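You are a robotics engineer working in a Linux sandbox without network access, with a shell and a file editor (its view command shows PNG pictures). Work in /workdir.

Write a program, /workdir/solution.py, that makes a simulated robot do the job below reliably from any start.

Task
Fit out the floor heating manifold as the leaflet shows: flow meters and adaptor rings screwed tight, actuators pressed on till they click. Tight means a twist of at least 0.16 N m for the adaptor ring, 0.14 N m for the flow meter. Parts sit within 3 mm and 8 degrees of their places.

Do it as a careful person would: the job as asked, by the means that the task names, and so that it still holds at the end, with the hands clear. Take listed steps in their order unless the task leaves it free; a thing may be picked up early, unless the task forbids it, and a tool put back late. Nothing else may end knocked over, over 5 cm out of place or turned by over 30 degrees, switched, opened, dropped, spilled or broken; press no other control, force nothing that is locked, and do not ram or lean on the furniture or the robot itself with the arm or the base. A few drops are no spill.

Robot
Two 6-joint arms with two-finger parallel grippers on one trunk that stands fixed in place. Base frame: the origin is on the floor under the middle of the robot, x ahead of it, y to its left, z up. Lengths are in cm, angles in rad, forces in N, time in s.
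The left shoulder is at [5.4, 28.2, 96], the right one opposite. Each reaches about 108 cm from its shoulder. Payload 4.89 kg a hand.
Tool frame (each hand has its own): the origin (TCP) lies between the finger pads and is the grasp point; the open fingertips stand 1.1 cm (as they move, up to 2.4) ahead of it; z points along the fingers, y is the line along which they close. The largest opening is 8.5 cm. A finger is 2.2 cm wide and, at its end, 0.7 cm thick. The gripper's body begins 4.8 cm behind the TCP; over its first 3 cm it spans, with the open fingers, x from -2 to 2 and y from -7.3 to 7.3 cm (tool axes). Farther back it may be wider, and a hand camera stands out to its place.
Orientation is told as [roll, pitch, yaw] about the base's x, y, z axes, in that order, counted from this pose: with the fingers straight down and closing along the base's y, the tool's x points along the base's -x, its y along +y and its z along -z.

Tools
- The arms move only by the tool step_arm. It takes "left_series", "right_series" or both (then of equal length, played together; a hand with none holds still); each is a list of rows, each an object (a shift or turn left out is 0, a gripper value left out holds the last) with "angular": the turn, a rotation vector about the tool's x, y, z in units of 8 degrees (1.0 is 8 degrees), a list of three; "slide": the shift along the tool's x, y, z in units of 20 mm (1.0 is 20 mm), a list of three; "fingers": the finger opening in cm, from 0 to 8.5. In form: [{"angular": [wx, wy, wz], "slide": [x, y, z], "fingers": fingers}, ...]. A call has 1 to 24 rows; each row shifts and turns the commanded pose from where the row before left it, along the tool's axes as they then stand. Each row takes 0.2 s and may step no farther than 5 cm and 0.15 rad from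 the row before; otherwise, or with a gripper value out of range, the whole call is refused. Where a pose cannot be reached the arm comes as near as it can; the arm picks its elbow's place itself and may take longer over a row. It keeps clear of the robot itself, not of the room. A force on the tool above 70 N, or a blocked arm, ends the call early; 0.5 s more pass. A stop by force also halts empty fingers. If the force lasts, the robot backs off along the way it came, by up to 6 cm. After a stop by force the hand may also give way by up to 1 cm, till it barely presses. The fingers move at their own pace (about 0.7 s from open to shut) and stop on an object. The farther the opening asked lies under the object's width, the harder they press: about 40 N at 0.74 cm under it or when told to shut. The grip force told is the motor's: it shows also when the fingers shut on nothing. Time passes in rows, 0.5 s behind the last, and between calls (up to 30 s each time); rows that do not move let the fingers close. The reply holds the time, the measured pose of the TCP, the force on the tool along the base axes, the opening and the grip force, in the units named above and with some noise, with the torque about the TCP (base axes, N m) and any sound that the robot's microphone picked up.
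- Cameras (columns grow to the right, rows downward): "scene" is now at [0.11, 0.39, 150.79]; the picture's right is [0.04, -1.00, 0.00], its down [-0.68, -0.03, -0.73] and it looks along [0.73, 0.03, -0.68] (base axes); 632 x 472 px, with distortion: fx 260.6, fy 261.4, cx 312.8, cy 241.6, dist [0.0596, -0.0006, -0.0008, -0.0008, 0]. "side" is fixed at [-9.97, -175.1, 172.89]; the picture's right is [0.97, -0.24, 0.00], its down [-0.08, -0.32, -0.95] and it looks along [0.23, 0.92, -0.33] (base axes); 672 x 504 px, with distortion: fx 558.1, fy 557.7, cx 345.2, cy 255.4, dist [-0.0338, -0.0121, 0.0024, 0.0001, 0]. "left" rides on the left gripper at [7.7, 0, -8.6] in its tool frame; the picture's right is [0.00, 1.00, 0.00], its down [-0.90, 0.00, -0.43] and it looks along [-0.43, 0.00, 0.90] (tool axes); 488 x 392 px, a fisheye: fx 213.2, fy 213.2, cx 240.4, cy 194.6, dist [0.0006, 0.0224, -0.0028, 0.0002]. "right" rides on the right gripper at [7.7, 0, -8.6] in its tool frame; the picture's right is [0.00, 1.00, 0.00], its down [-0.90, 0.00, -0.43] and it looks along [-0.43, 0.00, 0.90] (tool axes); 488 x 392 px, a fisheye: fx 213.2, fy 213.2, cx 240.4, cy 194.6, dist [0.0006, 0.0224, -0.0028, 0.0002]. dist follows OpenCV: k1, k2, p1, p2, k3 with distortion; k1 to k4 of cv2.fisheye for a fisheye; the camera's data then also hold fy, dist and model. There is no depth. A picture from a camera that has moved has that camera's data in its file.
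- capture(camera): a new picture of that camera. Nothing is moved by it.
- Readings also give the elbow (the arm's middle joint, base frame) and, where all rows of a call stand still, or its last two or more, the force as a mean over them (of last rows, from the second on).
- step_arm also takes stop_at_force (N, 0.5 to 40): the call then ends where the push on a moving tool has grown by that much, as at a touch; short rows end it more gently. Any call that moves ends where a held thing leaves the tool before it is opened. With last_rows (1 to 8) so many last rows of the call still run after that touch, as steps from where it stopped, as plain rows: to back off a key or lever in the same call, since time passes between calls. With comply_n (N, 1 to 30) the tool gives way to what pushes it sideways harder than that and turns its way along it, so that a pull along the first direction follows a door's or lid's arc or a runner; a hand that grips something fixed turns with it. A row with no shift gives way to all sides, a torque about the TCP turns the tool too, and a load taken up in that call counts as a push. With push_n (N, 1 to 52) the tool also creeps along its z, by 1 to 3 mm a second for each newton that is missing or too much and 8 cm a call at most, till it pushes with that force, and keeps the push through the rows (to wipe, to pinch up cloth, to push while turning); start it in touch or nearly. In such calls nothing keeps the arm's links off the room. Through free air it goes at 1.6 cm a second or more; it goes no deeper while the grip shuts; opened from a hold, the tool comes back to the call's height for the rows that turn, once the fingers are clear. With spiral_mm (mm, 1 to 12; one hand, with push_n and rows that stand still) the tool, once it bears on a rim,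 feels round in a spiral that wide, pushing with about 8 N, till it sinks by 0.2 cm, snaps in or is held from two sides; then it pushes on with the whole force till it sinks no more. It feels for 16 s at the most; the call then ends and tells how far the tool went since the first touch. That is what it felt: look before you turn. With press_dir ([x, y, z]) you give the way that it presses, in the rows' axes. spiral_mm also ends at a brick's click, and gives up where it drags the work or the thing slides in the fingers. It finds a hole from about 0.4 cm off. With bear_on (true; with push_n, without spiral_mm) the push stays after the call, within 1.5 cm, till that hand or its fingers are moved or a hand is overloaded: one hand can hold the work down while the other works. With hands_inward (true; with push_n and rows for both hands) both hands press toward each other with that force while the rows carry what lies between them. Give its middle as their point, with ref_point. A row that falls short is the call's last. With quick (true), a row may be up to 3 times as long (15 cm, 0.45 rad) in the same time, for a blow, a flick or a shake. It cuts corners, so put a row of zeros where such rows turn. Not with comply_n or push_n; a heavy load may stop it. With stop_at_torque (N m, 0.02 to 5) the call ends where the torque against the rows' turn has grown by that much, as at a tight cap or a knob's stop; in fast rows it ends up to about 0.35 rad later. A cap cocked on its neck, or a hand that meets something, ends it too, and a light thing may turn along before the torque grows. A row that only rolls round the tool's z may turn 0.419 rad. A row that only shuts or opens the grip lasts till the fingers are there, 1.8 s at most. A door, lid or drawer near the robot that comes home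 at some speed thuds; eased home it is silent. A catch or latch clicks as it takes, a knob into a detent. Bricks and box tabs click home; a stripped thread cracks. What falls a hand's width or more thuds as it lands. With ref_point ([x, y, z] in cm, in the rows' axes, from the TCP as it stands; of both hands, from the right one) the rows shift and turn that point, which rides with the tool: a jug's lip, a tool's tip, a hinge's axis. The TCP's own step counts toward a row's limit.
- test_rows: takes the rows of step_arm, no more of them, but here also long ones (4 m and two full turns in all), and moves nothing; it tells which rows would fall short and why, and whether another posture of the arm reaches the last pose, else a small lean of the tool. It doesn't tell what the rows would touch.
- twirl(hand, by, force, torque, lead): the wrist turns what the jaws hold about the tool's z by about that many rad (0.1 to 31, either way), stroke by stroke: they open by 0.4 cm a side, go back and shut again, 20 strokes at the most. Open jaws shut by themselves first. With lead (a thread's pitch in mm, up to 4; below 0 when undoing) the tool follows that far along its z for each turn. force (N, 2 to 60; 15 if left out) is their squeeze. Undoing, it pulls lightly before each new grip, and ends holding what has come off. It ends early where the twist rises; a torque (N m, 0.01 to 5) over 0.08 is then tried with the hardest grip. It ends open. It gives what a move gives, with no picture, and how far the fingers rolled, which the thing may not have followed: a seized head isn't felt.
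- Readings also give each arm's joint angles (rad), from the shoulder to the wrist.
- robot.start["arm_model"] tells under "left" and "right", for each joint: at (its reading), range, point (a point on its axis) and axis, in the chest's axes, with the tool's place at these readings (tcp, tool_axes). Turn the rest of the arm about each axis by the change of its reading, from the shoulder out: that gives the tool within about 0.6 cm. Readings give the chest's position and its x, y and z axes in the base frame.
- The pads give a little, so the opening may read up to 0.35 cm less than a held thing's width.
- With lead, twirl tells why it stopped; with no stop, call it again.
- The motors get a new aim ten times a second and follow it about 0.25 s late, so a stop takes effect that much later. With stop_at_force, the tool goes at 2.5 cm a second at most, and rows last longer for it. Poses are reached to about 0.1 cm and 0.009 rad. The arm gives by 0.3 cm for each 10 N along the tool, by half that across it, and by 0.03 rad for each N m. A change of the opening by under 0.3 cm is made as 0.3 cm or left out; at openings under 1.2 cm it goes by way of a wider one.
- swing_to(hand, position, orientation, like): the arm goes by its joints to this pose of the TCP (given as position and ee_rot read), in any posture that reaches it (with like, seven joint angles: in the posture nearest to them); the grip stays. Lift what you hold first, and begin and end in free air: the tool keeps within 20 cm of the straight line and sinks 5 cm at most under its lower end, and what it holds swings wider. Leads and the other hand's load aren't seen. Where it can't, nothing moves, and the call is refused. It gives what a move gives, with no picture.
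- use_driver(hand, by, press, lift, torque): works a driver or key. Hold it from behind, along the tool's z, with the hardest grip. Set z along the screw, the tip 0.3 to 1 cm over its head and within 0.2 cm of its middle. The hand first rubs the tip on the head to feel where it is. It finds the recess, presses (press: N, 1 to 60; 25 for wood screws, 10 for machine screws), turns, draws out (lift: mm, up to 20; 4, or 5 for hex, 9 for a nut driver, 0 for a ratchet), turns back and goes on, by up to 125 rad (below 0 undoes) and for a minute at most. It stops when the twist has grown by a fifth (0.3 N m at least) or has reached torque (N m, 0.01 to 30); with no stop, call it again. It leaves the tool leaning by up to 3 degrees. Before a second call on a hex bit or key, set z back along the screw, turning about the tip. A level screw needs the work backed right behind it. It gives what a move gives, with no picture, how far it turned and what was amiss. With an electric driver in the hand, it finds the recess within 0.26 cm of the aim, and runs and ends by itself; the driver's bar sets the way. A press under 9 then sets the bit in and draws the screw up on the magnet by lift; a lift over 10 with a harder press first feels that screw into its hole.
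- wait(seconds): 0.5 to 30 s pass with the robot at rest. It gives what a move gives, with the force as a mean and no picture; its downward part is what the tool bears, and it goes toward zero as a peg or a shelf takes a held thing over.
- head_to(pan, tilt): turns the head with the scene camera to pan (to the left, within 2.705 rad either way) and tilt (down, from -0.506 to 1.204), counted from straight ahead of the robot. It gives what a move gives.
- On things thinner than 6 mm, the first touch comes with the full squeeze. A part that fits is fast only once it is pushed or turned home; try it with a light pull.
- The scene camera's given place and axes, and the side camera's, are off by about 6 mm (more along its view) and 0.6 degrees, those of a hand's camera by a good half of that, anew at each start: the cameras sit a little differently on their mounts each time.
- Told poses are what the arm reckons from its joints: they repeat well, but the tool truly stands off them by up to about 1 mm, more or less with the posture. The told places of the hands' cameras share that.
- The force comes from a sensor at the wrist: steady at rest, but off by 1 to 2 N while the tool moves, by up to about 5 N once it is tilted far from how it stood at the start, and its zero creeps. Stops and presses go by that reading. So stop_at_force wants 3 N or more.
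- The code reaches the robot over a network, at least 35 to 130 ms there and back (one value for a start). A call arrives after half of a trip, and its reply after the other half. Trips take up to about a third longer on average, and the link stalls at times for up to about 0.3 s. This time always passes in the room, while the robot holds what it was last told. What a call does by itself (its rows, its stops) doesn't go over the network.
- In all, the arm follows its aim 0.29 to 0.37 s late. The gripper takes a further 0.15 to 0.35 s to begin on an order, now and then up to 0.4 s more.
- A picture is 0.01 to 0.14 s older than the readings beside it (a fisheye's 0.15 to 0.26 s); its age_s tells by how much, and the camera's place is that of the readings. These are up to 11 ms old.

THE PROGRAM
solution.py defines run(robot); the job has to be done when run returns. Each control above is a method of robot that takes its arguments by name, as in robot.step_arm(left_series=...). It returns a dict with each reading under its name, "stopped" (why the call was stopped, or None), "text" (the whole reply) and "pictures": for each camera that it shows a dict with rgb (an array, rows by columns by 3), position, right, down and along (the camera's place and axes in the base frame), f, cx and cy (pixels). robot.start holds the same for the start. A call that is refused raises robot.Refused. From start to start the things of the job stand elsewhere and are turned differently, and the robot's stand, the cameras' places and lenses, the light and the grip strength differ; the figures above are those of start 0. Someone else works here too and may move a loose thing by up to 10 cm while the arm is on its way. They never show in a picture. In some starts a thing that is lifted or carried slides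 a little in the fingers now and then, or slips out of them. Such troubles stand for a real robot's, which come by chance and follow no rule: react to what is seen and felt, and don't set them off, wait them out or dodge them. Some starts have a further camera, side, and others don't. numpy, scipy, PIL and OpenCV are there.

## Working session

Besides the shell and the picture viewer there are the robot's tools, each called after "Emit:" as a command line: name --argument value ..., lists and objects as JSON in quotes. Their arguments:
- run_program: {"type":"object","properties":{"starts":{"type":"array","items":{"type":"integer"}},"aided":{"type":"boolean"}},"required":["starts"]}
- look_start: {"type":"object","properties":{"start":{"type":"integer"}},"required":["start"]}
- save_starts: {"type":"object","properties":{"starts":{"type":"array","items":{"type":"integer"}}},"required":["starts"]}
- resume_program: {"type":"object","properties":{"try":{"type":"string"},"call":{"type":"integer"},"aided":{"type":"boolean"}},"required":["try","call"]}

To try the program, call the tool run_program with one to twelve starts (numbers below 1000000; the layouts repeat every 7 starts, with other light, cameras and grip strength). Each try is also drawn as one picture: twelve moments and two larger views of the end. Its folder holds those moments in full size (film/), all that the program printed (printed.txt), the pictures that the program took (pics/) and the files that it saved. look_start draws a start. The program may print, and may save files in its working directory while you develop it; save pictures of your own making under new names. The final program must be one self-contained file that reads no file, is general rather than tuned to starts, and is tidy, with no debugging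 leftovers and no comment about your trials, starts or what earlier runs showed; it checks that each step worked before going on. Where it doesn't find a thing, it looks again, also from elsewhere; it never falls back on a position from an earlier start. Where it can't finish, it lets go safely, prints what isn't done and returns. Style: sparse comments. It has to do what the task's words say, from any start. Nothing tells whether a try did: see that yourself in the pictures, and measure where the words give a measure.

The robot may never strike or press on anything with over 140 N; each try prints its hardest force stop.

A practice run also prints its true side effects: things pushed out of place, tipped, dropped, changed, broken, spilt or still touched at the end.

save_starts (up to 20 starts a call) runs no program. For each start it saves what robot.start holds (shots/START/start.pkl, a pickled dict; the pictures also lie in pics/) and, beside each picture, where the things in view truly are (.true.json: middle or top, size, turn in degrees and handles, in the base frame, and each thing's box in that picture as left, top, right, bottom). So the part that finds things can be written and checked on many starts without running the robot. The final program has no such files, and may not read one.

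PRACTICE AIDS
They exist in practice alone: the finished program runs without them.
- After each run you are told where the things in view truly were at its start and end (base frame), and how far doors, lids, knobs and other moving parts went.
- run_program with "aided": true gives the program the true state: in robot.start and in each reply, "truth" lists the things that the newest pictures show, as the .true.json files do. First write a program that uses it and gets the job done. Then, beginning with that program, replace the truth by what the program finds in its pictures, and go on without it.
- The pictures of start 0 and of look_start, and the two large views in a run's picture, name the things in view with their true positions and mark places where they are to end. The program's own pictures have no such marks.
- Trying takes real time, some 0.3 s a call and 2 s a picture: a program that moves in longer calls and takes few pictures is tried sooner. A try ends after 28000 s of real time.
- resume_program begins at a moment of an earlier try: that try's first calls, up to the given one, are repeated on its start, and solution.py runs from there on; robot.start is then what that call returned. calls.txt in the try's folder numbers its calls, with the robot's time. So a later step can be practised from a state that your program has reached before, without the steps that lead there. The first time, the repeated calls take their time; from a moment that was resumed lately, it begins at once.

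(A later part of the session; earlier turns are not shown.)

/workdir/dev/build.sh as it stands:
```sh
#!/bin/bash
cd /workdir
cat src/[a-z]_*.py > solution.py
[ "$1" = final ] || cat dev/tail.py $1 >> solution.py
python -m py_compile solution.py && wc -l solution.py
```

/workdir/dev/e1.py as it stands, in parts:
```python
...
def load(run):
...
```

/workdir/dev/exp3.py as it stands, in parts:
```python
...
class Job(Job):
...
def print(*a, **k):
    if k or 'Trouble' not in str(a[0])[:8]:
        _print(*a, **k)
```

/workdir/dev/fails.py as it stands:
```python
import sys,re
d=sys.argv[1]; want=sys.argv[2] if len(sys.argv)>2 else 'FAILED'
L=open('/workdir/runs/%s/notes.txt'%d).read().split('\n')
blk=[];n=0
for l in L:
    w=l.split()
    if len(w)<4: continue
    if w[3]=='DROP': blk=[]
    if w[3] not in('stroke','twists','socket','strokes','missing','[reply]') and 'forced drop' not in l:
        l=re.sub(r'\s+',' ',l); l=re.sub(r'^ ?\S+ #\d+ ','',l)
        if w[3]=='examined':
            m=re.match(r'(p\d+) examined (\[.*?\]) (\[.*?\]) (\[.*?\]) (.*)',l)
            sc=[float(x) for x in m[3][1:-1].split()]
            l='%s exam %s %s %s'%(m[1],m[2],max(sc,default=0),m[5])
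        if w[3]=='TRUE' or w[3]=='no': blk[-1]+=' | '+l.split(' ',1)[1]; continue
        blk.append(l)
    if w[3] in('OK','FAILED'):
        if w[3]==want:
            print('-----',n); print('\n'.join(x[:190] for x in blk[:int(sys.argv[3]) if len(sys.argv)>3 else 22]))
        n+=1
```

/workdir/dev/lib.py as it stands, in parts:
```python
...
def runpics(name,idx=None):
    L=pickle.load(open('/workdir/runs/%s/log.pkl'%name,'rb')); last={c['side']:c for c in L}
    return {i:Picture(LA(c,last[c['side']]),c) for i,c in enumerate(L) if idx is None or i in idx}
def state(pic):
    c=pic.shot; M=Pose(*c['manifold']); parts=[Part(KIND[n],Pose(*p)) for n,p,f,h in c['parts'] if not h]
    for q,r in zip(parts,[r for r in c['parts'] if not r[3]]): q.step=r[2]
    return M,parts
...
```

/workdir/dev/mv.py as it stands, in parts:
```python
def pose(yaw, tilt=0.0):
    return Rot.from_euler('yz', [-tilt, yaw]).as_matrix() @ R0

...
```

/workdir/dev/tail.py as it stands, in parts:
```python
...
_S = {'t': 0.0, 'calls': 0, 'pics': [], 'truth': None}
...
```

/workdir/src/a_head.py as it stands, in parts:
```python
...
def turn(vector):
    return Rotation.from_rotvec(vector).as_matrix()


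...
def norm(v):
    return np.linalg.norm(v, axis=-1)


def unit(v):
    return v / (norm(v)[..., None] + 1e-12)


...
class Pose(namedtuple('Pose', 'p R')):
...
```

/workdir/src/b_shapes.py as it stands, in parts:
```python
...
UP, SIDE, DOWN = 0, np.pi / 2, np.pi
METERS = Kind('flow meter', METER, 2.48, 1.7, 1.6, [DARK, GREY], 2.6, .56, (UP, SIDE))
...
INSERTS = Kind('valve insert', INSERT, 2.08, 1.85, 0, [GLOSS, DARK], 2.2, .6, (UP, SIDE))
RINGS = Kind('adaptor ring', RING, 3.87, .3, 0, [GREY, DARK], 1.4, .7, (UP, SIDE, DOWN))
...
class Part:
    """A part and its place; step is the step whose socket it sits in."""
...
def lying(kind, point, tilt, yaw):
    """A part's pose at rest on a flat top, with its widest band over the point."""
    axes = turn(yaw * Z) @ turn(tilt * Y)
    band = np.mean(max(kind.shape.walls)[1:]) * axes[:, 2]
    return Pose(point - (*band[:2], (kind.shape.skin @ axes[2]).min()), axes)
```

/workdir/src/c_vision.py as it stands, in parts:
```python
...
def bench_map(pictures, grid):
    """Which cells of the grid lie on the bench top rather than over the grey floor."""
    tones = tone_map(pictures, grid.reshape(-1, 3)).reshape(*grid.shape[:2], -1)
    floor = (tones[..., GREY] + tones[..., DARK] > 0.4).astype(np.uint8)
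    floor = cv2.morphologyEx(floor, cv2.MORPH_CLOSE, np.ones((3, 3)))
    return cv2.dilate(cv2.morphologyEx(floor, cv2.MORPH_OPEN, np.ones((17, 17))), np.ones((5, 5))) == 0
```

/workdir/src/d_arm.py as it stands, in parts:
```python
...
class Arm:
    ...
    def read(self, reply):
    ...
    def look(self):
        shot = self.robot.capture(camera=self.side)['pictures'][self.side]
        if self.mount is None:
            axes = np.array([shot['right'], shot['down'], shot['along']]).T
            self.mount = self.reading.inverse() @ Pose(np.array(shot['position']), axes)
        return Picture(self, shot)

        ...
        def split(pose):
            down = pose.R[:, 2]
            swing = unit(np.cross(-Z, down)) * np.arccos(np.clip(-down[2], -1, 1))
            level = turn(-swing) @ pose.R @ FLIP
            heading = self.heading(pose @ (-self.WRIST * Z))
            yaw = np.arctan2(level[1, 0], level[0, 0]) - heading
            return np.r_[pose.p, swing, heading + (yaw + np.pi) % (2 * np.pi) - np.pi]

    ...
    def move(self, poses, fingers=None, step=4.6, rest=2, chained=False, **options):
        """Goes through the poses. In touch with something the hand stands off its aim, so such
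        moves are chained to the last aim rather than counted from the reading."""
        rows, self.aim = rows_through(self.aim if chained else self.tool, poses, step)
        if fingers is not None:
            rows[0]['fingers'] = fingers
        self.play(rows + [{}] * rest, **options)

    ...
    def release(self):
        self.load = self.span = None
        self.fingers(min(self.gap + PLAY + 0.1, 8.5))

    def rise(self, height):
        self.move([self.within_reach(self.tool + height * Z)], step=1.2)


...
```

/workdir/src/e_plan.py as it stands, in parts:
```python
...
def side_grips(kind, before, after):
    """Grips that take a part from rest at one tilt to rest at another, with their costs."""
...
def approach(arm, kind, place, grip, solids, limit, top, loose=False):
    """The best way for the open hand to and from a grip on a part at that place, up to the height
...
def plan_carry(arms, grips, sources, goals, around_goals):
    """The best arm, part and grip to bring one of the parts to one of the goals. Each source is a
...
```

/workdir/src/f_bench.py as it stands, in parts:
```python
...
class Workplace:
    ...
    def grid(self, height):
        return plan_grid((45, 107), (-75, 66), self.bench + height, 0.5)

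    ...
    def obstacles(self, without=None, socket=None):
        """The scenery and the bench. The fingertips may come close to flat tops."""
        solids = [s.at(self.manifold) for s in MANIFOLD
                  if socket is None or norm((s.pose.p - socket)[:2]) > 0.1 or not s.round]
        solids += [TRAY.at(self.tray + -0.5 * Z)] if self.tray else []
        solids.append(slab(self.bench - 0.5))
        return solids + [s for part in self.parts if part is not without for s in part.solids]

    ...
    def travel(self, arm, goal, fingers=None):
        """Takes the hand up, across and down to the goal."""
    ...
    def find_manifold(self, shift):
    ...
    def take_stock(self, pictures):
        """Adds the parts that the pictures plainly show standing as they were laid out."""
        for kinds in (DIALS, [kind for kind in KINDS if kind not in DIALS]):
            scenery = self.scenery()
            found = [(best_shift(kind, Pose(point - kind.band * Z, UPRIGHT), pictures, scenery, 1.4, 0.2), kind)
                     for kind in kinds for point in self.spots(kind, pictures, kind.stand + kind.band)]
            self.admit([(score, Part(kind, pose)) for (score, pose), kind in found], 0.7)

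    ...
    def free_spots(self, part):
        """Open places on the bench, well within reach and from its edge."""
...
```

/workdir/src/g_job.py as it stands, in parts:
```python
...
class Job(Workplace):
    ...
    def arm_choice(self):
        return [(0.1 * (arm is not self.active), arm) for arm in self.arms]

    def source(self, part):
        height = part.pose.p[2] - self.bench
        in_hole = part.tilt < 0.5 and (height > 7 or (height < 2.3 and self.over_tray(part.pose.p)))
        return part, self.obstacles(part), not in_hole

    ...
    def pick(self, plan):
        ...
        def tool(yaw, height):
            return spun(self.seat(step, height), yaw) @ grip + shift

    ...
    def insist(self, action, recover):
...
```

```bash
cd /workdir; for s in 28 29 32; do echo "======= $s"; python dev/fails.py 018_start$s FAILED 11 | cut -c1-165; done
```

```text
======= 28
----- 6
p153 DROP red thermometer 0.33 [ 92.64 -27.06 86.07]
p163 candidates [0.28 0.29 0.29 0.62 0.66]
p166 exam [ 93. -26. 77.86] 0.48 red thermometer [ 92.23 -26.91 76.83] [0.32 0.66 0.68] | TRUE [ 0.25 -0.17 -0.36] tilt 43 yaw -100.0
p175 candidates [0.27 0.28 0.47 0.53 0.6 ]
p178 exam [92.5 -9.5 75.83] 0.18 red thermometer [92.04 -9.44 74.25] [ 0.44 -0.64 0.63] | TRUE [ 0.24 -15.5 2.31] tilt 43 yaw -100.0
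p188 candidates [0.27 0.32 0.47 0.53 0.63]
p188 TROUBLE no red thermometer is to be seen
p198 candidates [0.27 0.28 0.29 0.61 0.67]
p201 exam [ 93. -26. 77.86] 0.48 red thermometer [ 92.12 -26.96 76.84] [0.35 0.67 0.66] | TRUE [ 0.29 -0.14 -0.32] tilt 43 yaw -100.0
p210 candidates [0.27 0.28 0.47 0.5 0.62]
p213 exam [92.5 -9.5 75.83] 0.19 red thermometer [92.16 -9.56 74.23] [ 0.34 -0.64 0.69] | TRUE [ 0.28 -15.37 2.24] tilt 43 yaw -100.0
----- 7
p256 DROP valve insert -0.75 [73.57 10.69 83.01]
p266 candidates [0.52 0.63 0.68 0.74 1.1 ]
p269 exam [67.62 15.78 74.9 ] 0.99 valve insert [66.36 16.42 74.8 ] [ 0.87 -0.49 0.06] | TRUE [-0.06 0.01 0.11] tilt 84 yaw -115.0
p269 found valve insert [66.36 16.42 74.8 ] 0.99
p269 rearrange 1.51 0.0 left 3.78 0.6 0.91 [66.9 17.37 76.63]
p270 locate valve insert 0.94 [0. 0. 0.]
p270 at grip [0.02 0.01 0.28] [0.6 0. 0.8]
p270 TROUBLE the fingers met something on their way to the valve insert
p280 candidates [0.53 0.58 0.62 0.72 1.11]
p283 exam [79.51 -8.1 83.44] 0.54 valve insert [79.44 -7.55 81.94] [0. 0. 1.] | TRUE [-11.91 23.2 -8.44] tilt 84 yaw -115.0
p286 exam [ 92.9 -24.7 78.02] 0.28 valve insert [ 92.34 -25.75 76.52] [0. 0. 1.] | TRUE [-24.74 41.45 -3.02] tilt 84 yaw -115.0
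----- 10
p486 DROP adaptor ring -0.67 [72.83 26.02 85.05]
p496 candidates [0.55 1. 1.16 1.16 1.19]
p499 exam [84.3 25.4 74.87] 1.27 adaptor ring [84.27 25.41 75.82] [ 0. 0. -1.] | TRUE [-2.97 -5.71 0.03] tilt 0 yaw -63.0
p499 found adaptor ring [84.27 25.41 75.82] 1.27
p499 rearrange 3.14 1.57 left 1.79 0.54 1.03 [71. 34.45 77.17]
p500 locate adaptor ring 1.13 [0. 0. 0.]
p500 at grip [ 0.02 -0.03 -0. ] [1.7 0.1 0.6]
p503 exam [71. 32.62 75.83] 0.39 adaptor ring [71.94 31.19 75.9 ] [-0.68 -0.73 -0.06] | TRUE [-0.39 2.2 0.06] tilt 90 yaw 0.0
p503 TROUBLE no adaptor ring is to be seen
p513 candidates [0.49 1.09 1.14 1.15 1.24]
p516 exam [70.9 29.2 74.87] 1.19 adaptor ring [70.93 29.21 75.82] [ 0. 0. -1.] | TRUE [-0.03 3.49 1.03] tilt 90 yaw 0.0
----- 13
p612 DROP blue thermometer -0.88 [ 94.17 -19.85 88.43]
p622 candidates [0.28 0.29 0.35 0.51 0.52]
p625 exam [ 90.2 -17.6 75.83] 0.45 blue thermometer [ 92.74 -18.04 74.24] [-0.76 0.11 0.64] | TRUE [-1.59 0.26 1.2 ] tilt 130 yaw -136.0
p628 exam [ 93.5 -25.3 76.17] 0.27 blue thermometer [ 92.72 -27.45 76.84] [0.17 0.72 0.67] | TRUE [-3.09 8.66 -1.44] tilt 130 yaw -136.0
p637 candidates [0.22 0.26 0.28 0.37 0.38]
p647 candidates [0.22 0.26 0.29 0.36 0.38]
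p647 TROUBLE no blue thermometer is to be seen
p657 candidates [0.28 0.29 0.36 0.5 0.5 ]
p660 exam [ 90.2 -17.7 75.83] 0.44 blue thermometer [ 92.71 -18.09 74.25] [-0.76 0.13 0.63] | TRUE [-1.55 0.27 1.21] tilt 130 yaw -136.0
p663 exam [ 93.2 -26.1 77.86] 0.21 blue thermometer [ 92.06 -27.11 76.94] [0.39 0.72 0.57] | TRUE [-2.81 8.33 -1.39] tilt 130 yaw -136.0
p672 candidates [0.22 0.24 0.27 0.39 0.39]
======= 29
----- 8
p209 DROP valve insert 0.39 [65.62 36.54 82.1 ]
p219 candidates [0.51 0.53 0.66 0.7 0.72]
p222 exam [80.3 23.7 75.36] 0.16 valve insert [83.47 24.37 75.08] [-0.57 -0.82 -0.1 ] | TRUE [-5.22 -4.54 -1.43] tilt 179 yaw -127.0
p225 exam [79.46 9.05 83.38] 0.98 valve insert [79.48 8.41 81.88] [0. 0. 1.] | TRUE [ 0.04 -5.95 0.12] tilt 0 yaw 129.0
p225 found valve insert [79.46 8.45 81.88] 0.98
p226 TROUBLE the fingers missed the valve insert
p236 candidates [0.47 0.53 0.72 0.72 1.17]
p239 exam [80.3 23.7 75.36] 0.21 valve insert [81.53 25.83 74.71] [ 0.26 -0.96 0.07] | TRUE [-6.53 -8.69 -2.22] tilt 179 yaw -126.0
p242 exam [79.46 8.75 83.38] 0.85 valve insert [79.49 8.4 81.88] [0. 0. 1.] | TRUE [ 0.04 -5.95 0.12] tilt 0 yaw 129.0
p242 found valve insert [79.46 8.45 81.88] 0.85
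p243 TROUBLE the fingers missed the valve insert
----- 9
p300 DROP valve insert 0.88 [67.21 22.92 88.59]
p310 candidates [0.47 0.51 0.61 0.69 0.8 ]
p313 exam [79.46 14.45 83.38] 0.75 valve insert [80.17 14.54 82.1 ] [-0.27 -0.03 0.96] | TRUE [ -0.26 -11.99 -0.04] tilt 0 yaw 129.0
p316 exam [80.3 23.9 75.36] 0.22 valve insert [81.68 25.64 74.01] [-0.14 0.13 0.98] | TRUE [11.63 -7.53 -1.09] tilt 13 yaw 67.0
p319 exam [82.2 17.7 75.36] 0.3 valve insert [81.65 17.29 74.09] [-0.06 -0.27 0.96] | TRUE [11.44 1.41 -1.13] tilt 14 yaw 67.0
p328 candidates [0.41 0.45 0.55 0.67 0.76]
p331 exam [92.72 18.18 74.83] 0.66 valve insert [92.79 19.37 74.77] [-0.1 -0.99 0.04] | TRUE [ 0.07 0.42 -0.43] tilt 13 yaw 68.0
p334 exam [76.2 -0.9 75.36] 0.33 valve insert [76.08 -0.76 74.08] [-0.1 -0.25 0.96] | TRUE [3.58 3.63 7.97] tilt 0 yaw 129.0
p337 exam [80. 19.14 74.83] 0.18 valve insert [83.65 18.17 75.56] [-0.9 -0.31 -0.31] | TRUE [10.4 0.6 -0.7] tilt 13 yaw 68.0
p347 candidates [0.41 0.56 0.6 0.67 0.76]
p350 exam [79.5 15.1 75.36] 0.21 valve insert [79.66 15.47 74.73] [ 0.73 -0.68 0.06] | TRUE [11.95 3.85 -0.42] tilt 13 yaw 68.0
======= 32
----- 2
p78 DROP flow meter -0.39 [ 96.62 -33.19 85.13]
p88 candidates [0.5 0.51 0.57 0.59 0.61]
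p91 exam [81.8 10.3 77.14] 0.38 flow meter [82. 8.79 73.94] [0. 0. 1.] | TRUE [ 8.5 -20.29 10.26] tilt 0 yaw -117.0
p94 exam [74. 10. 77.14] 0.52 flow meter [73.92 9.37 73.94] [0. 0. 1.] | TRUE [ 16.58 -20.87 10.26] tilt 0 yaw -117.0
p97 exam [ 90.7 -34.3 78.74] 0.31 flow meter [ 91.42 -35.07 75.54] [0. 0. 1.] | TRUE [ 3.08 10.37 -3.44] tilt 90 yaw -104.0
p106 candidates [0.32 0.33 0.34 0.34 0.58]
p109 exam [ 94.45 -25. 75.18] 0.84 flow meter [ 97.65 -25.38 75.16] [-0.98 0.2 0.02] | TRUE [-0.02 0.03 0.1 ] tilt 90 yaw -104.0
p109 found flow meter [ 97.65 -25.38 75.16] 0.84
p109 TROUBLE no flow meter can be got at
p119 candidates [0.4 0.46 0.48 0.58 0.67]
p122 exam [81.8 10.3 77.14] 0.38 flow meter [82.05 8.8 73.94] [0. 0. 1.] | TRUE [ 8.45 -20.3 10.26] tilt 0 yaw -117.0
----- 9
p349 DROP adaptor ring -0.42 [71.09 6.23 83.59]
p359 candidates [0.51 0.52 0.89 0.99 1.03]
p362 exam [79.4 12.4 74.89] 1.12 adaptor ring [79.33 12.46 75.84] [ 0. 0. -1.] | TRUE [-0.03 0.04 0.01] tilt 180 yaw 36.0
p362 found adaptor ring [79.33 12.46 75.84] 1.12
p362 rearrange 3.14 1.57 left 1.26 0.8 0.77 [72.35 23. 77.24]
p363 locate adaptor ring 0.99 [0.1 0. 0. ]
p363 at grip [ 0.07 -0. -0. ] [1.4 0.2 0. ]
p366 exam [70.62 23. 75.84] 0.37 adaptor ring [69.15 23.55 75.92] [-0.78 -0.63 -0.06] | TRUE [-1.32 -0.55 -0.95] tilt 180 yaw 70.0
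p366 TROUBLE no adaptor ring is to be seen
p376 candidates [0.54 0.84 0.88 0.94 1.02]
p379 exam [67.2 22.4 74.89] 1.03 adaptor ring [67.12 22.44 75.84] [ 0. 0. -1.] | TRUE [-0.02 -0.04 0.01] tilt 180 yaw 70.0
```

```bash
cd /workdir; cat dev/e1.py; sed -n 1,40p dev/t4.py
```

```text
exec(open('/workdir/dev/lib.py').read())
from multiprocessing import Pool
class FR:
    def __init__(s,n=0): s.start=pickle.load(open('/workdir/shots/%d/start.pkl'%n,'rb'))
def load(run):
    L=pickle.load(open('/workdir/runs/%s/log.pkl'%run,'rb'))
    P=runpics(run,range(23)); J=Job(FR()); J.manifold=Pose(*P[22].shot['manifold']); Q=[P[i] for i in range(10)]
    J.on_bench=bench_map(Q,J.grid(0))
    T={}
    for i in range(22):
        for t in P[i].shot['truth']: T[tuple(t['centre'])]=t
    off=(J.manifold.p-(79.5,round((J.manifold.p[1]-8.5)/10)*10+8.5,74))
    parts=[Part(k,Pose(np.r_[t['centre'][:2],t['foot_top_z'][0]]+off,UPRIGHT)) for t in T.values() for k in KINDS if k.name in t['name']]
    return J,Q,parts
RUNS=[r.split('/')[-1] for r in sorted(glob.glob('/workdir/runs/01[1-4]_*'))]
RUNS=list({r.split('_')[1]:r for r in RUNS}.values())
def one(run):
    J,Q,parts=load(run); out=[]
    for q in parts:
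        if q.kind in DIALS: J.add(q)
    J.parts=[]
    sc=J.scenery()
    for kind in (COLLARS,INSERTS,RINGS,ACTUATORS):
        for tones,h in ((kind.tones,kind.band),([ODD],kind.shape.height*.6)):
            g=J.grid(h); lv=np.zeros(g.shape[:2]); lv[J.on_bench]=tone_map(Q,g[J.on_bench],sc)[:,tones].sum(1)
            B=[b for b in blobs(lv,g,kind.shape.radius,200) if min(s.distance(b) for s in sc)>.3 and b[0]<107]
            false=[all(norm((b-q.pose.p)[:2])>3.5 for q in parts) for b in B]
            for q in parts:
                if q.kind is kind:
                    d=[np.abs((b-q.pose.p)[:2]).max() for b in B]; k=int(np.argmin(d))
                    out.append((run,kind.name,tones==[ODD],d[k],sum(false[:k]),k))
    return out
if __name__=='__main__':
    R=sum(Pool(2).map(one,RUNS),[]); print(RUNS)
    for k in KIND:
        for odd in (0,1):
            a=np.array([r[3:] for r in R if r[1]==k and r[2]==odd])
            if len(a): print(k,odd,len(a),'dist',np.sort(a[:,0])[-6:],'falserank',np.sort(a[:,1])[-6:],'rank',np.sort(a[:,2])[-4:])
from t2 import *
import lib
class FR:
    def __init__(s,n): s.start=pickle.load(open('/workdir/shots/%d/start.pkl'%n,'rb'))
out=[]
def note(*a):
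    if a[0]=='found': out.append('%s%.2f'%(a[1].split()[-1][:3],a[3])); return
    print('   ',*[np.round(x,2) if not isinstance(x,(str,type(None))) else x for x in a])
lib.note=note
class Done(Exception): pass
class Dry(Job):
    def pick(s,pl): s.parts.remove(pl.part); s.active=pl.arm; s.pl=pl
    def put(s,st,pl):
        pl.part.pose=s.seat(st,st.home); pl.part.step=st; s.parts.append(pl.part); return pl.part
    def set_down(s,arm,way): s.pl.part.pose=way[0]@s.pl.hold; s.parts.append(s.pl.part)
    def examine(s,*a): pass
def job(s):
    A,P,M,T=setup(s); J=Dry(FR(s)); J.manifold=M; out.clear()
    for a in J.arms: a.mount=A[a.side].mount
    J.on_bench=bench_map(P,J.grid(0)); J.take_stock(P); return J,P
if __name__=='__main__':
  for s in map(int,sys.argv[2:]):
    t=time.time(); J,P=job(s)
    print('start',s,len(J.parts),round(time.time()-t,1),[k.name for k in J.missing()],' '.join(sorted(out,key=lambda o:o[3:])[:5]))
    if sys.argv[1]=='find': continue
    lib.note=lambda *a: note(*a) if a[0]!='plan' or a[3]>0.8 else None
    for st in STEPS:
        t=time.time()
        try: part=J.bring(st)
        except Trouble as e: print(e); continue
        if st.kind in (METERS,RINGS):
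            r=plan_strokes(J.arm_choice(),st.kind,part.pose,J.obstacles(part,socket=st.socket)); J.active=r[0]
            if r[3]-r[2]<1.5: print('    strokes %s %.2f %.2f..%.2f'%(r[0].side[0],np.arccos(-r[1].R[2,2]),r[2],r[3]))
        if time.time()-t>8: print('    slow',st.kind.name,time.time()-t)
```

```bash
cd /workdir; cat > dev/r1.py <<'E'
exec(open('/workdir/dev/lib.py').read())
class FR:
    def __init__(s,n=0): s.start=pickle.load(open('/workdir/shots/%d/start.pkl'%n,'rb'))
def jobat(run,i,extra=()):
    P=runpics(run,[*range(10),i,*extra]); c=P[i].shot; J=Job(FR())
    J.manifold=Pose(*c['manifold']); J.tray=Pose(*c['tray']); J.parts=state(P[i])[1]
    for a in J.arms: a.mount=[p for p in P.values() if p.arm.side==a.side][0].arm.mount
    J.on_bench=bench_map([P[k] for k in range(10)],J.grid(0)); return J,P
def axes(z):
    z=unit(np.array(z,float)); return turn(np.arctan2(z[1],z[0])*Z)@turn(np.arccos(z[2])*Y)
if __name__=='__main__':
  for run,i,kind,p,z in (('018_start30',38,METERS,(86.37,-15.2,75.15),(-.96,-.29,.01)),('018_start30',127,METERS,(99.86,-40.48,75.22),(-.07,1,-.02)),
     ('018_start30',298,INSERTS,(77.35,16.07,74.73),(.4,-.91,.1)),('018_start30',383,INSERTS,(66.97,39.3,74.77),(.78,-.62,.08)),('018_start32',109,METERS,(97.65,-25.38,75.16),(-.98,.2,.02))):
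    J,P=jobat(run,i); part=Part(kind,Pose(np.array(p),axes(z))); J.parts.append(part)
    print(run,kind.name,part.tilt,J.free_spots(part))
    for tilt in (UP,SIDE):
        G=side_grips(kind,part.tilt,tilt); print('  ',tilt,len(G),'cost',np.sort([g[0] for g in G])[:3])
        _,sol,loose=J.source(part)
        for arm in J.arms:
            c=[approach(arm,kind,part.pose,g,sol,9,81,loose).cost for _,g in G]; print('     pick',arm.side,np.sort(c)[:3])
            goals=[lying(kind,s,tilt,y) for s in J.free_spots(part)[:1] for y in ((np.pi,np.pi/2,-np.pi/2) if tilt else (0,))]
            c=[approach(arm,kind,goal,g,sol,9,84).cost for _,g in G for goal in goals]; print('     put',arm.side,np.sort(c)[:3])
E
python dev/r1.py
```

```text
018_start30 flow meter 1.560825036017052 [array([ 71.  , -37.  ,  73.92]), array([ 71.  , -45.  ,  73.92])]
   0 30 cost [1.11 1.11 1.21]
     pick right [9 9 9]
     put right [0. 0. 0.]
     pick left [9 9 9]
     put left [0.   0.   0.01]
   1.5707963267948966 102 cost [0.26 0.26 0.26]
     pick right [1.63 9.   9.  ]
     put right [0.01 0.01 0.01]
     pick left [9 9 9]
     put left [0.28 0.28 0.28]
018_start30 flow meter 1.5907448595837221 [array([ 71.  , -41.  ,  73.92]), array([ 71.  , -49.  ,  73.92])]
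   0 30 cost [1.14 1.14 1.24]
     pick right [9 9 9]
     put right [0. 0. 0.]
     pick left [9 9 9]
     put left [0.01 0.01 0.01]
   1.5707963267948966 102 cost [0.28 0.28 0.28]
     pick right [9 9 9]
     put right [0.01 0.01 0.01]
     pick left [9 9 9]
     put left [9 9 9]
018_start30 valve insert 1.4705332903086483 [array([71.  , 53.  , 73.92]), array([71.  , 61.  , 73.92])]
   0 34 cost [1.29 1.29 1.36]
     pick right [9 9 9]
     put right [9 9 9]
     pick left [9 9 9]
     put left [0. 0. 0.]
   1.5707963267948966 92 cost [0.44 0.44 0.44]
     pick right [9 9 9]
     put right [9 9 9]
     pick left [9 9 9]
     put left [0.02 0.02 0.03]
018_start30 valve insert 1.4906786245511634 [array([71.  , 29.  , 73.92]), array([71.  , 53.  , 73.92])]
   0 28 cost [1.29 1.29 1.38]
     pick right [9 9 9]
     put right [0. 0. 0.]
     pick left [9 9 9]
     put left [0. 0. 0.]
   1.5707963267948966 92 cost [0.42 0.42 0.42]
     pick right [9 9 9]
     put right [0.08 0.08 0.08]
     pick left [9 9 9]
     put left [0. 0. 0.]
018_start32 flow meter 1.5508029900236049 [array([ 71.  , -43.  ,  73.94]), array([ 71.  , -51.  ,  73.94])]
   0 30 cost [1.11 1.11 1.21]
     pick right [9 9 9]
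     put right [0. 0. 0.]
     pick left [9 9 9]
     put left [9 9 9]
   1.5707963267948966 102 cost [0.26 0.26 0.26]
     pick right [9 9 9]
     put right [0.01 0.01 0.01]
     pick left [9 9 9]
     put left [9 9 9]
```

```bash
cd /workdir; for s in 28 29 30 32; do echo "======= $s"; python dev/fails.py 018_start$s OK 60 | grep -- "DROP\|rearrange\|TROUBLE\|exam.*\(0\.[7-9]\|1\.\)[0-9]* [a-z]" | sed -e 's/^p[0-9]* //' -e 's/exam \[[^]]*\]/   ex/' -e 's/DROP \([a-z ]*\) .*/\1/' -e 's/\[[^]]*\] \[[^]]*\] | TRUE//' -e 's/^rearrange \(.*\) \[.*/   RE \1/' -e 's/ yaw.*//' -e 's/\(ex [0-9.]*\) [a-z ]*/\1 /' | tr '\n' ';' | sed 's/;\([a-zA-Z]\)/\n\1/g' | tr -s ' '| cut -c1-330; echo; done
```

```text
======= 28
flow meter; ex 1.01 [ 0.29 6.07 -0.92] tilt 0
flow meter; ex 1.06 [ 0.07 -0.02 0.07] tilt 98; RE 1.67 0.0 right 1.49 0.76 0.91; ex 1.14 [ 0.05 -0.04 0.08] tilt 0
flow meter; ex 1.13 [-0.02 0.03 0.08] tilt 0
locking collar; ex 1.15 [-0.05 -0.05 0.08] tilt 0
locking collar; ex 1.08 [ 2.43 10.08 0.08] tilt 0; RE 3.14 1.57 right 1.11 0.8 0.77; ex 1.11 [-0.02 -0.03 0.12] tilt 90; RE 1.56 0.0 right 1.08 0.78 0.78; ex 1.08 [ 0.05 -0. 0.08] tilt 0
locking collar; ex 1.09 [ 0.04 -0.05 0.08] tilt 180; RE 3.14 1.57 right 1.1 0.8 0.77; ex 1.05 [0.06 0.05 0.13] tilt 90; RE 1.56 0.0 right 1.07 0.78 0.78; ex 1.14 [-0.06 0.02 0.08] tilt 0
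valve insert
TROUBLE the fingers missed the valve insert; RE 1.49 0.0 left 2.78 0.58 0.91; ex 1.41 [ 0. -0.08 0.08] tilt 0
valve insert; ex 1.4 [-0.03 0.06 0.08] tilt 0
adaptor ring; ex 1.21 [0.06 0.02 0.03] tilt 180; RE 3.14 1.57 left 1.15 0.8 0.77
TROUBLE no adaptor ring is to be seen; ex 1.19 [0.05 0.01 0.03] tilt 0
actuator; ex 1.32 [-0.05 -0.06 0.14] tilt 90; RE 1.59 0.0 left 0.94 0.81 0.78
TROUBLE no actuator is to be seen; ex 1.31 [0.09 0. 0.04] tilt 90; RE 1.59 0.0 left 0.94 0.81 0.78; ex 1.2 [ 0.06 -0.02 0.09] tilt 0;

======= 29
flow meter; ex 1.01 [16.13 23.98 3.7 ] tilt 0; RE 1.57 0.0 right 1.18 0.79 0.78; ex 1.19 [14.6 23.22 1.74] tilt 0
flow meter; ex 0.76 [ 0.18 -0.28 0.46] tilt 72; RE 1.46 0.0 right 1.48 0.81 0.65; ex 1.19 [ 0.09 -0.01 0.14] tilt 0
flow meter; ex 1.02 [0.07 0.09 0.15] tilt 98; RE 1.7 0.0 right 1.46 0.79 0.91; ex 1.17 [0.09 0.03 0.14] tilt 0
locking collar; ex 1.08 [0.07 0.05 0.14] tilt 180; RE 3.14 1.57 right 1.14 0.8 0.77; ex 1.07 [0.12 0.08 0.1 ] tilt 90; RE 1.57 0.0 right 1.09 0.79 0.78; ex 1.16 [0.05 0.08 0.14] tilt 0
locking collar; ex 1.16 [0.11 0.05 0.14] tilt 0
locking collar; ex 1.15 [0.04 0.06 0.14] tilt 0
red thermometer; ex 0.9 [ 0.05 -0.05 0.08] tilt 51
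valve insert; ex 1.21 [0.07 0.07 0.09] tilt 0; ex 1.19 [0.02 0.02 0.18] tilt 84; RE 1.51 1.57 left 0.55 0.05 0.01; ex 1.14 [0.06 0. 0.18] tilt 84; RE 1.49 0.0 left 1.38 0.71 0.78; ex 1.45 [0.01 0.03 0.14] tilt 0
adaptor ring; ex 1.27 [0.05 0. 0.09] tilt 180; RE 3.14 1.57 left 1.16 0.8 0.77; ex 1.14 [0.08 0.01 0.14] tilt 90; RE 1.58 0.0 left 1.44 0.8 0.78; ex 1.25 [-0.02 0.01 0.09] tilt 0
actuator; ex 1.15 [0.02 0.1 0.19] tilt 90; RE 1.55 1.57 left 0.41 0.01 0.01; ex 1.17 [0.01 0.07 0.23] tilt 90; RE 1.58 0.0 left 0.96 0.8 0.78; ex 1.31 [0.03 0.06 0.15] tilt 0
blue thermometer; ex 1.24 [0. 0. 0.15] tilt 0; ex 1.06 [ 0.06 -0.01 0.09] tilt 51;

======= 30
flow meter; ex 0.93 [-0.03 -0.07 0.01] tilt 83; RE 1.48 0.0 right 1.13 0.7 0.78; ex 1.18 [ 0. -0.03 0.08] tilt 0
locking collar; ex 1.12 [-0.04 -0.02 0.08] tilt 0
red thermometer; ex 0.72 [-0.06 0.01 0.03] tilt 180; RE 3.14 1.57 right 1.61 0.8 0.77
TROUBLE no red thermometer is to be seen
valve insert; ex 1.17 [ 0.07 -0.06 0.1 ] tilt 84; RE 1.53 0.0 left 1.59 0.75 0.78; ex 1.37 [ 0.05 -0.06 0.08] tilt 0
blue thermometer; ex 0.95 [-0.02 0.02 0.02] tilt 51;

======= 32
flow meter; ex 0.81 [1.32 5.87 1.02] tilt 0; RE 1.57 0.0 right 1.2 0.79 0.78; ex 1.0 [26.15 12.65 1.66] tilt 0
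flow meter; ex 1.0 [ 0.02 -0.03 0.06] tilt 98; RE 1.7 0.0 right 1.35 0.79 0.91; ex 1.02 [0.01 0.01 0.06] tilt 0
locking collar; ex 1.15 [0. 0.03 0.06] tilt 180; RE 3.14 1.57 right 1.12 0.8 0.77; ex 1.06 [ 0.04 -0.05 0.01] tilt 90; RE 1.56 0.0 right 1.09 0.78 0.78; ex 1.09 [-0.03 -0.04 0.06] tilt 0
locking collar; ex 1.12 [-0.01 -0.07 0.06] tilt 0
red thermometer; ex 0.84 [0.01 0.04 0. ] tilt 51
valve insert; ex 1.25 [-0.04 -0.09 0.06] tilt 0; ex 1.0 [-0.01 -0.03 0.01] tilt 0
valve insert; ex 1.25 [-0.04 -0.09 0.06] tilt 0; ex 1.0 [-0.01 -0.03 0.01] tilt 0
TROUBLE the valve insert slipped out of the fingers; ex 0.89 [ 0.03 -0.11 0.1 ] tilt 84
valve insert; ex 0.86 [0.04 0.02 0.1 ] tilt 84; RE 1.47 0.0 left 1.3 0.69 0.78; ex 1.32 [ 0.03 -0.07 0.06] tilt 0
adaptor ring; ex 1.04 [-0.04 -0.05 0.01] tilt 180; RE 3.14 1.57 left 1.15 0.8 0.77
TROUBLE no adaptor ring is to be seen; ex 1.01 [ 0.01 -0.02 0.11] tilt 180; RE 3.14 1.57 left 1.15 0.8 0.77; ex 0.98 [ 0.03 -0.07 0.05] tilt 91; RE 1.57 0.0 left 1.41 0.79 0.78; ex 0.92 [ 0.04 -0.05 0.01] tilt 0
adaptor ring; ex 1.06 [-0.05 -0.05 0.01] tilt 0
actuator; ex 0.94 [ 0.09 -0.07 0.07] tilt 180; RE 3.14 1.57 left 0.93 0.8 0.77; ex 1.01 [-0.1 -0.1 0.13] tilt 90; RE 1.58 0.0 left 0.93 0.8 0.78
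TROUBLE no actuator is to be seen; ex 0.95 [ 0.1 -0.01 0.07] tilt 180; RE 3.14 1.57 left 0.93 0.8 0.77; ex 1.04 [-0.02 -0.04 0.04] tilt 90; RE 1.58 0.0 left 0.93 0.8 0.78; ex 0.97 [ 0.05 -0.09 0.07] tilt 0
actuator; ex 0.97 [-0.05 -0.07 0.07] tilt 0
blue thermometer; ex 0.91 [-0.06 -0.02 0.01] tilt 180; RE 3.14 1.57 right 1.52 0.8 0.77; ex 0.72 [0.01 0.01 0.16] tilt 90;
```

```bash
cd /workdir; grep -n -B6 -A12 "no actuator is to be seen" runs/018_start{28,32}/notes.txt -h | grep -v "missing\|candidates" | cut -c1-250 | tr -s ' '; grep -h -B7 -A14 "no red thermometer is to be seen" runs/018_start30/notes.txt | grep -v "missing\|candidates"| cut -c1-250 | tr -s ' '
```

```text
490-4279.0 #1665 p586 rearrange 1.59 0.0 left 0.94 0.81 0.78 [71.52 29. 76.79]
491-4287.8 #1668 p587 locate actuator 1.25 [0.2 0. 0. ]
492-4294.1 #1670 p587 at grip [0. 0.02 0.03] [ 2.7 -0.9 0.1]
493-4304.4 #1674 p587 [reply] stopped in row 9 (left hand): the force on the tool changed by as much as was asked; the commanded pose now li 
494-4324.8 #1684 p590 examined [71. 29. 76.51] [0.41 0.49 0.38 0.6 ] [1.59 1.56 1.55 1.45] actuator [69.99 29.29 76.01] [ 0.99 -0.03 0.12]
495-4324.8 #1684 p590 TRUE [ 1.24 -0.01 -0.21] tilt 90 yaw -96.0
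496:4324.8 #1684 p590 TROUBLE no actuator is to be seen
499-4389.7 #1709 p603 examined [73.75 29.2 76.02] [0.85 0.88 1.27 1.31] [1.5 1.59 1.58 1.59] actuator [71.13 29.44 76.12] [ 1. -0.09 -0.02]
500-4389.7 #1709 p603 TRUE [0.09 0. 0.04] tilt 90 yaw -96.0
501-4389.7 #1709 p603 found actuator [71.13 29.44 76.12] 1.31
502-4389.7 #1709 p603 rearrange 1.59 0.0 left 0.94 0.81 0.78 [70.13 29. 77.15]
503-4397.1 #1711 p604 locate actuator 1.03 [0. 0. 0.]
504-4403.4 #1713 p604 at grip [-0.03 -0.01 -0.05] [ 0.6 -1.9 1. ]
505-4415.0 #1717 p604 [reply] stopped in row 13 (left hand): the force on the tool changed by as much as was asked; the commanded pose now l 
506-4432.0 #1726 p607 examined [71. 29. 76.51] [0.54 0.53 0.75 1.2 ] [1.5 1.57 3.14 0. ] actuator [70.94 29.02 73.92] [0. 0. 1.]
507-4432.0 #1726 p607 TRUE [ 0.06 -0.02 0.09] tilt 0 yaw -90.0
508-4432.0 #1726 p607 found actuator [70.94 29.02 73.92] 1.2
--
469-3788.2 #1439 p479 rearrange 1.58 0.0 left 0.93 0.8 0.78 [71.52 31. 76.81]
470-3794.9 #1441 p480 locate actuator 0.92 [0.2 0. 0. ]
471-3801.4 #1443 p480 at grip [ 0. 0.01 -0.01] [ 1.4 -0.1 0.5]
472-3807.3 #1446 p480 [reply] stopped in row 9 (left hand): the force on the tool changed by as much as was asked; the commanded pose now li 
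473-3822.6 #1455 p483 examined [71. 31. 76.53] [0.15 0.18 0.2 0.18] [1.53 1.69 1.68 1.63] actuator [66.95 30.21 76.55] [ 0.9 0.43 -0.11]
474-3822.6 #1455 p483 TRUE [-4.77 -1.02 0.34] tilt 180 yaw -90.0
475:3822.6 #1455 p483 TROUBLE no actuator is to be seen
478-3882.3 #1480 p496 examined [64.5 30.2 76.53] [0.36 0.41 0.51 0.95] [1.59 1.57 0. 3.14] actuator [64.4 30.31 79.12] [ 0. 0. -1.]
479-3882.3 #1480 p496 TRUE [ 0.1 -0.01 0.07] tilt 180 yaw -90.0
480-3882.3 #1480 p496 found actuator [64.4 30.31 79.12] 0.95
481-3882.3 #1480 p496 rearrange 3.14 1.57 left 0.93 0.8 0.77 [71.52 31. 76.58]
482-3889.1 #1482 p497 locate actuator 0.95 [0.2 0.1 0. ]
483-3895.4 #1484 p497 at grip [-0.03 0.01 -0.03] [ 0.9 -0.8 1.1]
484-3907.1 #1488 p497 [reply] stopped in row 13 (left hand): the force on the tool changed by as much as was asked; the commanded pose now l 
485-3926.6 #1497 p500 examined [70.75 31. 76.04] [0.95 0.68 0.73 1.04] [1.6 1.63 1.57 1.58] actuator [73.51 31.05 76.09] [-1. -0.01 -0.01]
486-3926.6 #1497 p500 TRUE [-0.02 -0.04 0.04] tilt 90 yaw -90.0
487-3926.6 #1497 p500 found actuator [73.51 31.05 76.09] 1.04
1624.2 #616 p242 found red thermometer [ 81.66 -37.61 77.22] 0.72
1624.2 #616 p242 rearrange 3.14 1.57 right 1.61 0.8 0.77 [ 73.09 -37. 76.83]
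1657.1 #618 p243 locate red thermometer 0.7 [0. 0. 0.]
1663.4 #620 p243 at grip [ 0.06 -0. -0.08] [1.3 0.2 0.1]
1674.4 #624 p243 [reply] stopped in row 12 (right hand): the force on the tool changed by as much as was asked; the commanded pose now 
1692.7 #633 p246 examined [ 72. -37. 75.82] [0.42 0.54 0.44 0.6 ] [1.54 1.52 1.58 1.57] red thermometer [ 73.78 -37.15 75.82] [-1. -0. 0.]
1692.7 #633 p246 TRUE [ 0.07 -0.05 0.18] tilt 90 yaw -90.0
1692.7 #633 p246 TROUBLE no red thermometer is to be seen
1763.5 #658 p259 examined [ 72.2 -37.1 75.82] [0.65 0.63 0.47 0.64] [1.56 1.58 1.58 1.56] red thermometer [ 73.78 -37.1 75.8 ] [-1. -0.02 0.01]
1763.5 #658 p259 TRUE [ 0.07 -0.07 0.18] tilt 90 yaw -90.0
1878.5 #698 p278 found red thermometer [ 73.78 -37.1 75.8 ] 0.65
1878.5 #698 p278 plan red thermometer right 1.24 tilt 0.72 1.0
1911.0 #700 p279 locate red thermometer 1.09 [0.4 0. 0. ]
1917.3 #702 p279 at grip [-0. 0.05 0.04] [1.6 0.4 0.4]
1929.1 #707 p280 hold 0.0 0.76
1929.1 #707 p280 socket [ 0.02 -0.03] 0.68
1933.4 #708 p280 [reply] stopped in row 17 (right hand): the force on the tool changed by as much as was asked; the commanded pose now 
1933.4 #708 p280 put [-0.02 0.07 -0.15] [ 1.6 -0.4 1.4] TRUE [-0. -0.19 0.27] tilt 0 yaw 146.0
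```

```bash
cd /workdir; python - <<'E'
import re,glob
for f in sorted(glob.glob('runs/018*/notes.txt')):
    L=[re.sub(r'\s+',' ',l) for l in open(f)]
    for i,l in enumerate(L):
        if ' rearrange ' in l:
            kind=row=res=''
            for m in L[i+1:i+7]:
                if ' locate ' in m: kind=' '.join(m.split()[4:6])
                if 'stopped in row' in m: row=m.split('row ')[1].split()[0]
                if ' examined ' in m: res=max(map(float,re.findall(r'\[(.*?)\]',m)[1].split())); break
            print(f[14:16],l.split()[1],kind[:18],l.split('rearrange')[1],'row',row,res)
E
sed -n 1440,1447p runs/018_start32/calls.txt | cut -c1-420
```

```text
28 #186 flow meter  1.67 0.0 right 1.49 0.76 0.91 [ 72.57 -53.57 77.07]  row 13 1.14
28 #468 locking collar  3.14 1.57 right 1.11 0.8 0.77 [ 72.67 -33. 76.71]  row 13 1.11
28 #486 locking collar  1.56 0.0 right 1.08 0.78 0.78 [ 72.55 -41.27 76.61]  row 14 1.08
28 #553 locking collar  3.14 1.57 right 1.1 0.8 0.77 [ 72.67 -29. 76.71]  row 12 1.05
28 #571 locking collar  1.56 0.0 right 1.07 0.78 0.78 [ 72.57 -29. 76.61]  row 12 1.14
28 #851 valve insert  1.51 0.0 left 3.78 0.6 0.91 [66.9 17.37 76.63]  row 19 
28 #894 valve insert  1.5 0.0 left 3.46 0.59 0.91 [66.9 17.37 76.63]  row 18 
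28 #1019 valve insert  1.5 0.0 left 3.4 0.59 0.91 [66.9 17.37 76.63]  row 18 
28 #1283 valve insert  1.49 0.0 left 2.78 0.58 0.91 [66.9 17.37 76.63]  row 12 1.41
28 #1395 adaptor ring  3.14 1.57 left 1.79 0.54 1.03 [71. 34.45 77.17]  row 13 0.39
28 #1438 adaptor ring  3.14 1.57 left 1.14 0.8 0.77 [72.46 29. 76.76]  row 13 0.44
28 #1480 adaptor ring  3.14 1.57 left 1.14 0.8 0.77 [72.46 29. 76.76]  row 13 0.45
28 #1533 adaptor ring  3.14 1.57 left 1.15 0.8 0.77 [72.46 29. 76.76]  row 12 0.43
28 #1665 actuator 1.25  1.59 0.0 left 0.94 0.81 0.78 [71.52 29. 76.79]  row 9 0.6
28 #1709 actuator 1.03  1.59 0.0 left 0.94 0.81 0.78 [70.13 29. 77.15]  row 13 1.2
29 #82 flow meter  1.57 0.0 right 1.18 0.79 0.78 [ 72.53 -43.27 77.21]  row 13 1.19
29 #196 flow meter  1.46 0.0 right 1.48 0.81 0.65 [ 72.54 -39.27 77.6 ]  row 11 1.19
29 #313 flow meter  1.7 0.0 right 1.46 0.79 0.91 [ 72.65 -39.29 77. ]  row 12 1.17
29 #422 locking collar  3.14 1.57 right 1.14 0.8 0.77 [ 72.67 -39. 76.64]  row 13 1.07
29 #440 locking collar  1.57 0.0 right 1.09 0.79 0.78 [ 72.55 -39.27 76.55]  row 13 1.16
29 #693 valve insert  1.51 1.57 left 0.55 0.05 0.01 [71. 61.02 76.91]  row 13 1.14
29 #711 valve insert  1.49 0.0 left 1.38 0.71 0.78 [69.36 50.4 77.11]  row 12 1.45
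29 #1065 valve insert  0.28 0.0 left 2.07 0.15 0.13 [71.22 53.08 77.73]  row  0.53
29 #1342 adaptor ring  3.14 1.57 left 1.16 0.8 0.77 [72.46 45. 76.69]  row 13 1.14
29 #1359 adaptor ring  1.58 0.0 left 1.44 0.8 0.78 [71.74 53.27 76.37]  row 12 1.25
29 #1467 actuator 1.2  1.55 1.57 left 0.41 0.01 0.01 [70.98 47. 77.85]  row 12 1.17
29 #1484 actuator 1.14  1.58 0.0 left 0.96 0.8 0.78 [71.49 55.18 76.72]  row 14 1.31
30 #234 flow meter  1.48 0.0 right 1.13 0.7 0.78 [ 72.53 -37.27 77.28]  row 12 1.18
30 #616 red thermometer  3.14 1.57 right 1.61 0.8 0.77 [ 73.09 -37. 76.83]  row 12 0.6
30 #896 valve insert  1.53 0.0 left 1.59 0.75 0.78 [69.36 52.4 77.18]  row 13 1.37
30 #1157 adaptor ring  3.14 1.57 left 1.18 0.8 0.77 [72.46 57. 76.76]  row 13 0.43
30 #1199 adaptor ring  3.14 1.57 left 1.18 0.8 0.77 [72.46 57. 76.76]  row 12 0.37
30 #1241 adaptor ring  3.14 1.57 left 1.17 0.8 0.77 [72.46 49. 76.76]  row 13 0.58
32 #90 flow meter  1.57 0.0 right 1.2 0.79 0.78 [ 72.46 -51.53 77.3 ]  row 11 1.0
32 #214 flow meter  1.7 0.0 right 1.35 0.79 0.91 [ 72.53 -51.56 77.56]  row 13 1.02
32 #649 locking collar  3.14 1.57 right 1.12 0.8 0.77 [ 72.67 -43. 76.73]  row 13 1.06
32 #667 locking collar  1.56 0.0 right 1.09 0.78 0.78 [ 72.48 -51.54 76.63]  row 14 1.09
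32 #897 valve insert  1.46 0.0 left 1.41 0.68 0.78 [69.25 27. 77.2 ]  row 12 1.3
32 #961 valve insert  1.47 0.0 left 1.3 0.69 0.78 [72.75 25. 77.2 ]  row 14 1.32
32 #1026 adaptor ring  3.14 1.57 left 1.26 0.8 0.77 [72.35 23. 77.24]  row 13 0.37
32 #1069 adaptor ring  3.14 1.57 left 1.16 0.8 0.77 [72.46 23. 76.78]  row 12 0.41
32 #1111 adaptor ring  3.14 1.57 left 1.16 0.8 0.77 [72.46 23. 76.78]  row 12 0.35
32 #1164 adaptor ring  3.14 1.57 left 1.15 0.8 0.77 [72.46 31. 76.78]  row 13 0.42
32 #1206 adaptor ring  3.14 1.57 left 1.15 0.8 0.77 [72.46 31. 76.78]  row 13 0.98
32 #1223 adaptor ring  1.57 0.0 left 1.41 0.79 0.78 [71.79 31. 76.46]  row 13 0.92
32 #1422 actuator 0.73  3.14 1.57 left 0.93 0.8 0.77 [71.52 31. 76.58]  row 13 1.01
32 #1439 actuator 0.92  1.58 0.0 left 0.93 0.8 0.78 [71.52 31. 76.81]  row 9 0.2
32 #1480 actuator 0.95  3.14 1.57 left 0.93 0.8 0.77 [71.52 31. 76.58]  row 13 1.04
32 #1497 actuator 0.89  1.58 0.0 left 0.93 0.8 0.78 [71.51 39.09 76.81]  row 13 0.97
32 #1622 blue thermometer  3.14 1.57 right 1.52 0.8 0.77 [ 73.09 -37. 76.85]  row 13 0.72
1440 3794.9 s step_arm
1441 3795.0 s capture
1442 3796.8 s step_arm
1443 3801.4 s step_arm
1444 3803.4 s step_arm
1445 3805.0 s step_arm
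1446 3807.3 s step_arm
1447 3808.7 s step_arm
```

```bash
cd /workdir; cat > dev/exp4.py <<'E'


# ---- at which tilt does a ring stay on its rim? (practice only)
class Job(Job):
    def true(self, near):
        ts = [t for t in _S['truth'] if 'ring' in t['name']]
        return min(ts, key=lambda t: norm(np.array(t['centre']) - near))

    def run(self):
        pictures = self.insist(lambda attempt: self.find_manifold((0, -4, 4)[attempt % 3]), list)
        self.take_stock(pictures)
        part = min([p for p in self.parts if p.kind is RINGS], key=lambda p: p.pose.p[0])
        spot = self.free_spots(part)[0]
        for deg in (90, 93, 87, 96, 93, 114, 110, 100, 93, 90, 84, 96, 114, 93):
            tilt = np.radians(deg)
            if part not in self.parts:
                self.parts.append(part)
            plan = plan_carry(self.arm_choice(), side_grips(RINGS, part.tilt, tilt), [self.source(part)],
                              [lying(RINGS, spot, tilt, np.pi)], self.obstacles(part))
            if not plan:
                print(deg, 'no plan')
                continue
            before = part.tilt
            self.pick(plan)
            arm, way = plan.arm, plan.put
            self.travel(arm, way[-1] + 4 * Z)
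            arm.move([way[0] + -0.4 * Z], step=0.4, stop_at_force=7)
            dz = arm.tool.p[2] - way[0].p[2]
            place = way[0] @ plan.hold
            mid = Part(RINGS, place).middle
            out = []
            arm.look(); out.append(self.true(mid)['tilt'])
            arm.release()
            arm.look(); out.append(self.true(mid)['tilt'])
            self.robot.wait(seconds=3)
            arm.look(); out.append(self.true(mid)['tilt'])
            arm.rise(5)
            self.robot.wait(seconds=3)
            arm.look()
            self.robot.capture(camera='scene')
            t = self.true(mid)
            print(round(np.degrees(before)), deg, round(dz, 2), out, t['tilt'], np.round(np.array(t['centre']) - mid, 1))
            c = np.array(t['centre'])
            if t['tilt'] in (0, 1, 179, 180):
                part.pose = lying(RINGS, np.r_[c[:2], self.bench], np.pi * (t['tilt'] > 90), 0)
            else:
                part.pose = lying(RINGS, np.r_[c[:2], self.bench], np.radians(t['tilt']), np.pi)
                part.pose = part.pose + (c - part.middle) * (1, 1, 0)
E
dev/build.sh dev/exp4.py
```

```text
1574 solution.py
```

Emit:
run_program --starts '[1]' --aided true

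```text
start 1: the program ran to its end; ended at 199 s after 102 calls; force stops 0; side effects: none; picture: runs/019_start1/film.png
truly, at the start (base frame, cm): valve insert middle [73.5, 49.5, 75.5], turned -106.0 degrees; locking collar middle [71.3, -4.0, 75.1], turned -69.0 degrees; valve insert middle [66.3, 36.3, 75.5], turned -73.0 degrees; locking collar middle [68.6, -12.9, 75.1], turned -84.0 degrees; valve insert middle [67.8, 23.2, 75.5], turned -68.0 degrees; locking collar middle [72.4, -28.3, 75.1], turned -98.0 degrees; red thermometer middle [79.5, -22.1, 76.2], turned -103.0 degrees; blue thermometer middle [81.1, -15.2, 76.2], turned -103.0 degrees; adaptor ring middle [85.0, 51.1, 74.9], turned -103.0 degrees; zone actuator middle [96.5, 37.2, 76.6], turned -58.0 degrees; flow meter middle [86.9, -14.5, 78.8], turned -103.0 degrees; adaptor ring middle [79.4, 44.4, 74.9], turned -107.0 degrees; zone actuator middle [92.4, 46.6, 76.6], turned -86.0 degrees; flow meter middle [85.7, -19.8, 78.8], turned -103.0 degrees; adaptor ring middle [73.4, 34.3, 74.9], turned -108.0 degrees; zone actuator middle [83.6, 24.9, 76.6], turned -67.0 degrees
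truly, at the end (base frame, cm): 
0 90 0.15 [90, 91, 91] 91 [-0.1  0.2  0.1]
91 93 0.06 [93, 91, 91] 91 [ 0.1 -0.1  0.1]
91 87 0.02 [87, 87, 87] 87 [-0.   0.1  0.2]
Traceback (most recent call last):
  File "solution.py", line 1511, in run
    job.run()
    ~~~~~~~^^
  File "solution.py", line 1550, in run
    self.pick(plan)
    ~~~~~~~~~^^^^^^
  File "solution.py", line 1199, in pick
    raise Trouble(f'the {kind.name} is no longer where it was')
<run_path>.Trouble: the adaptor ring is no longer where it was
```

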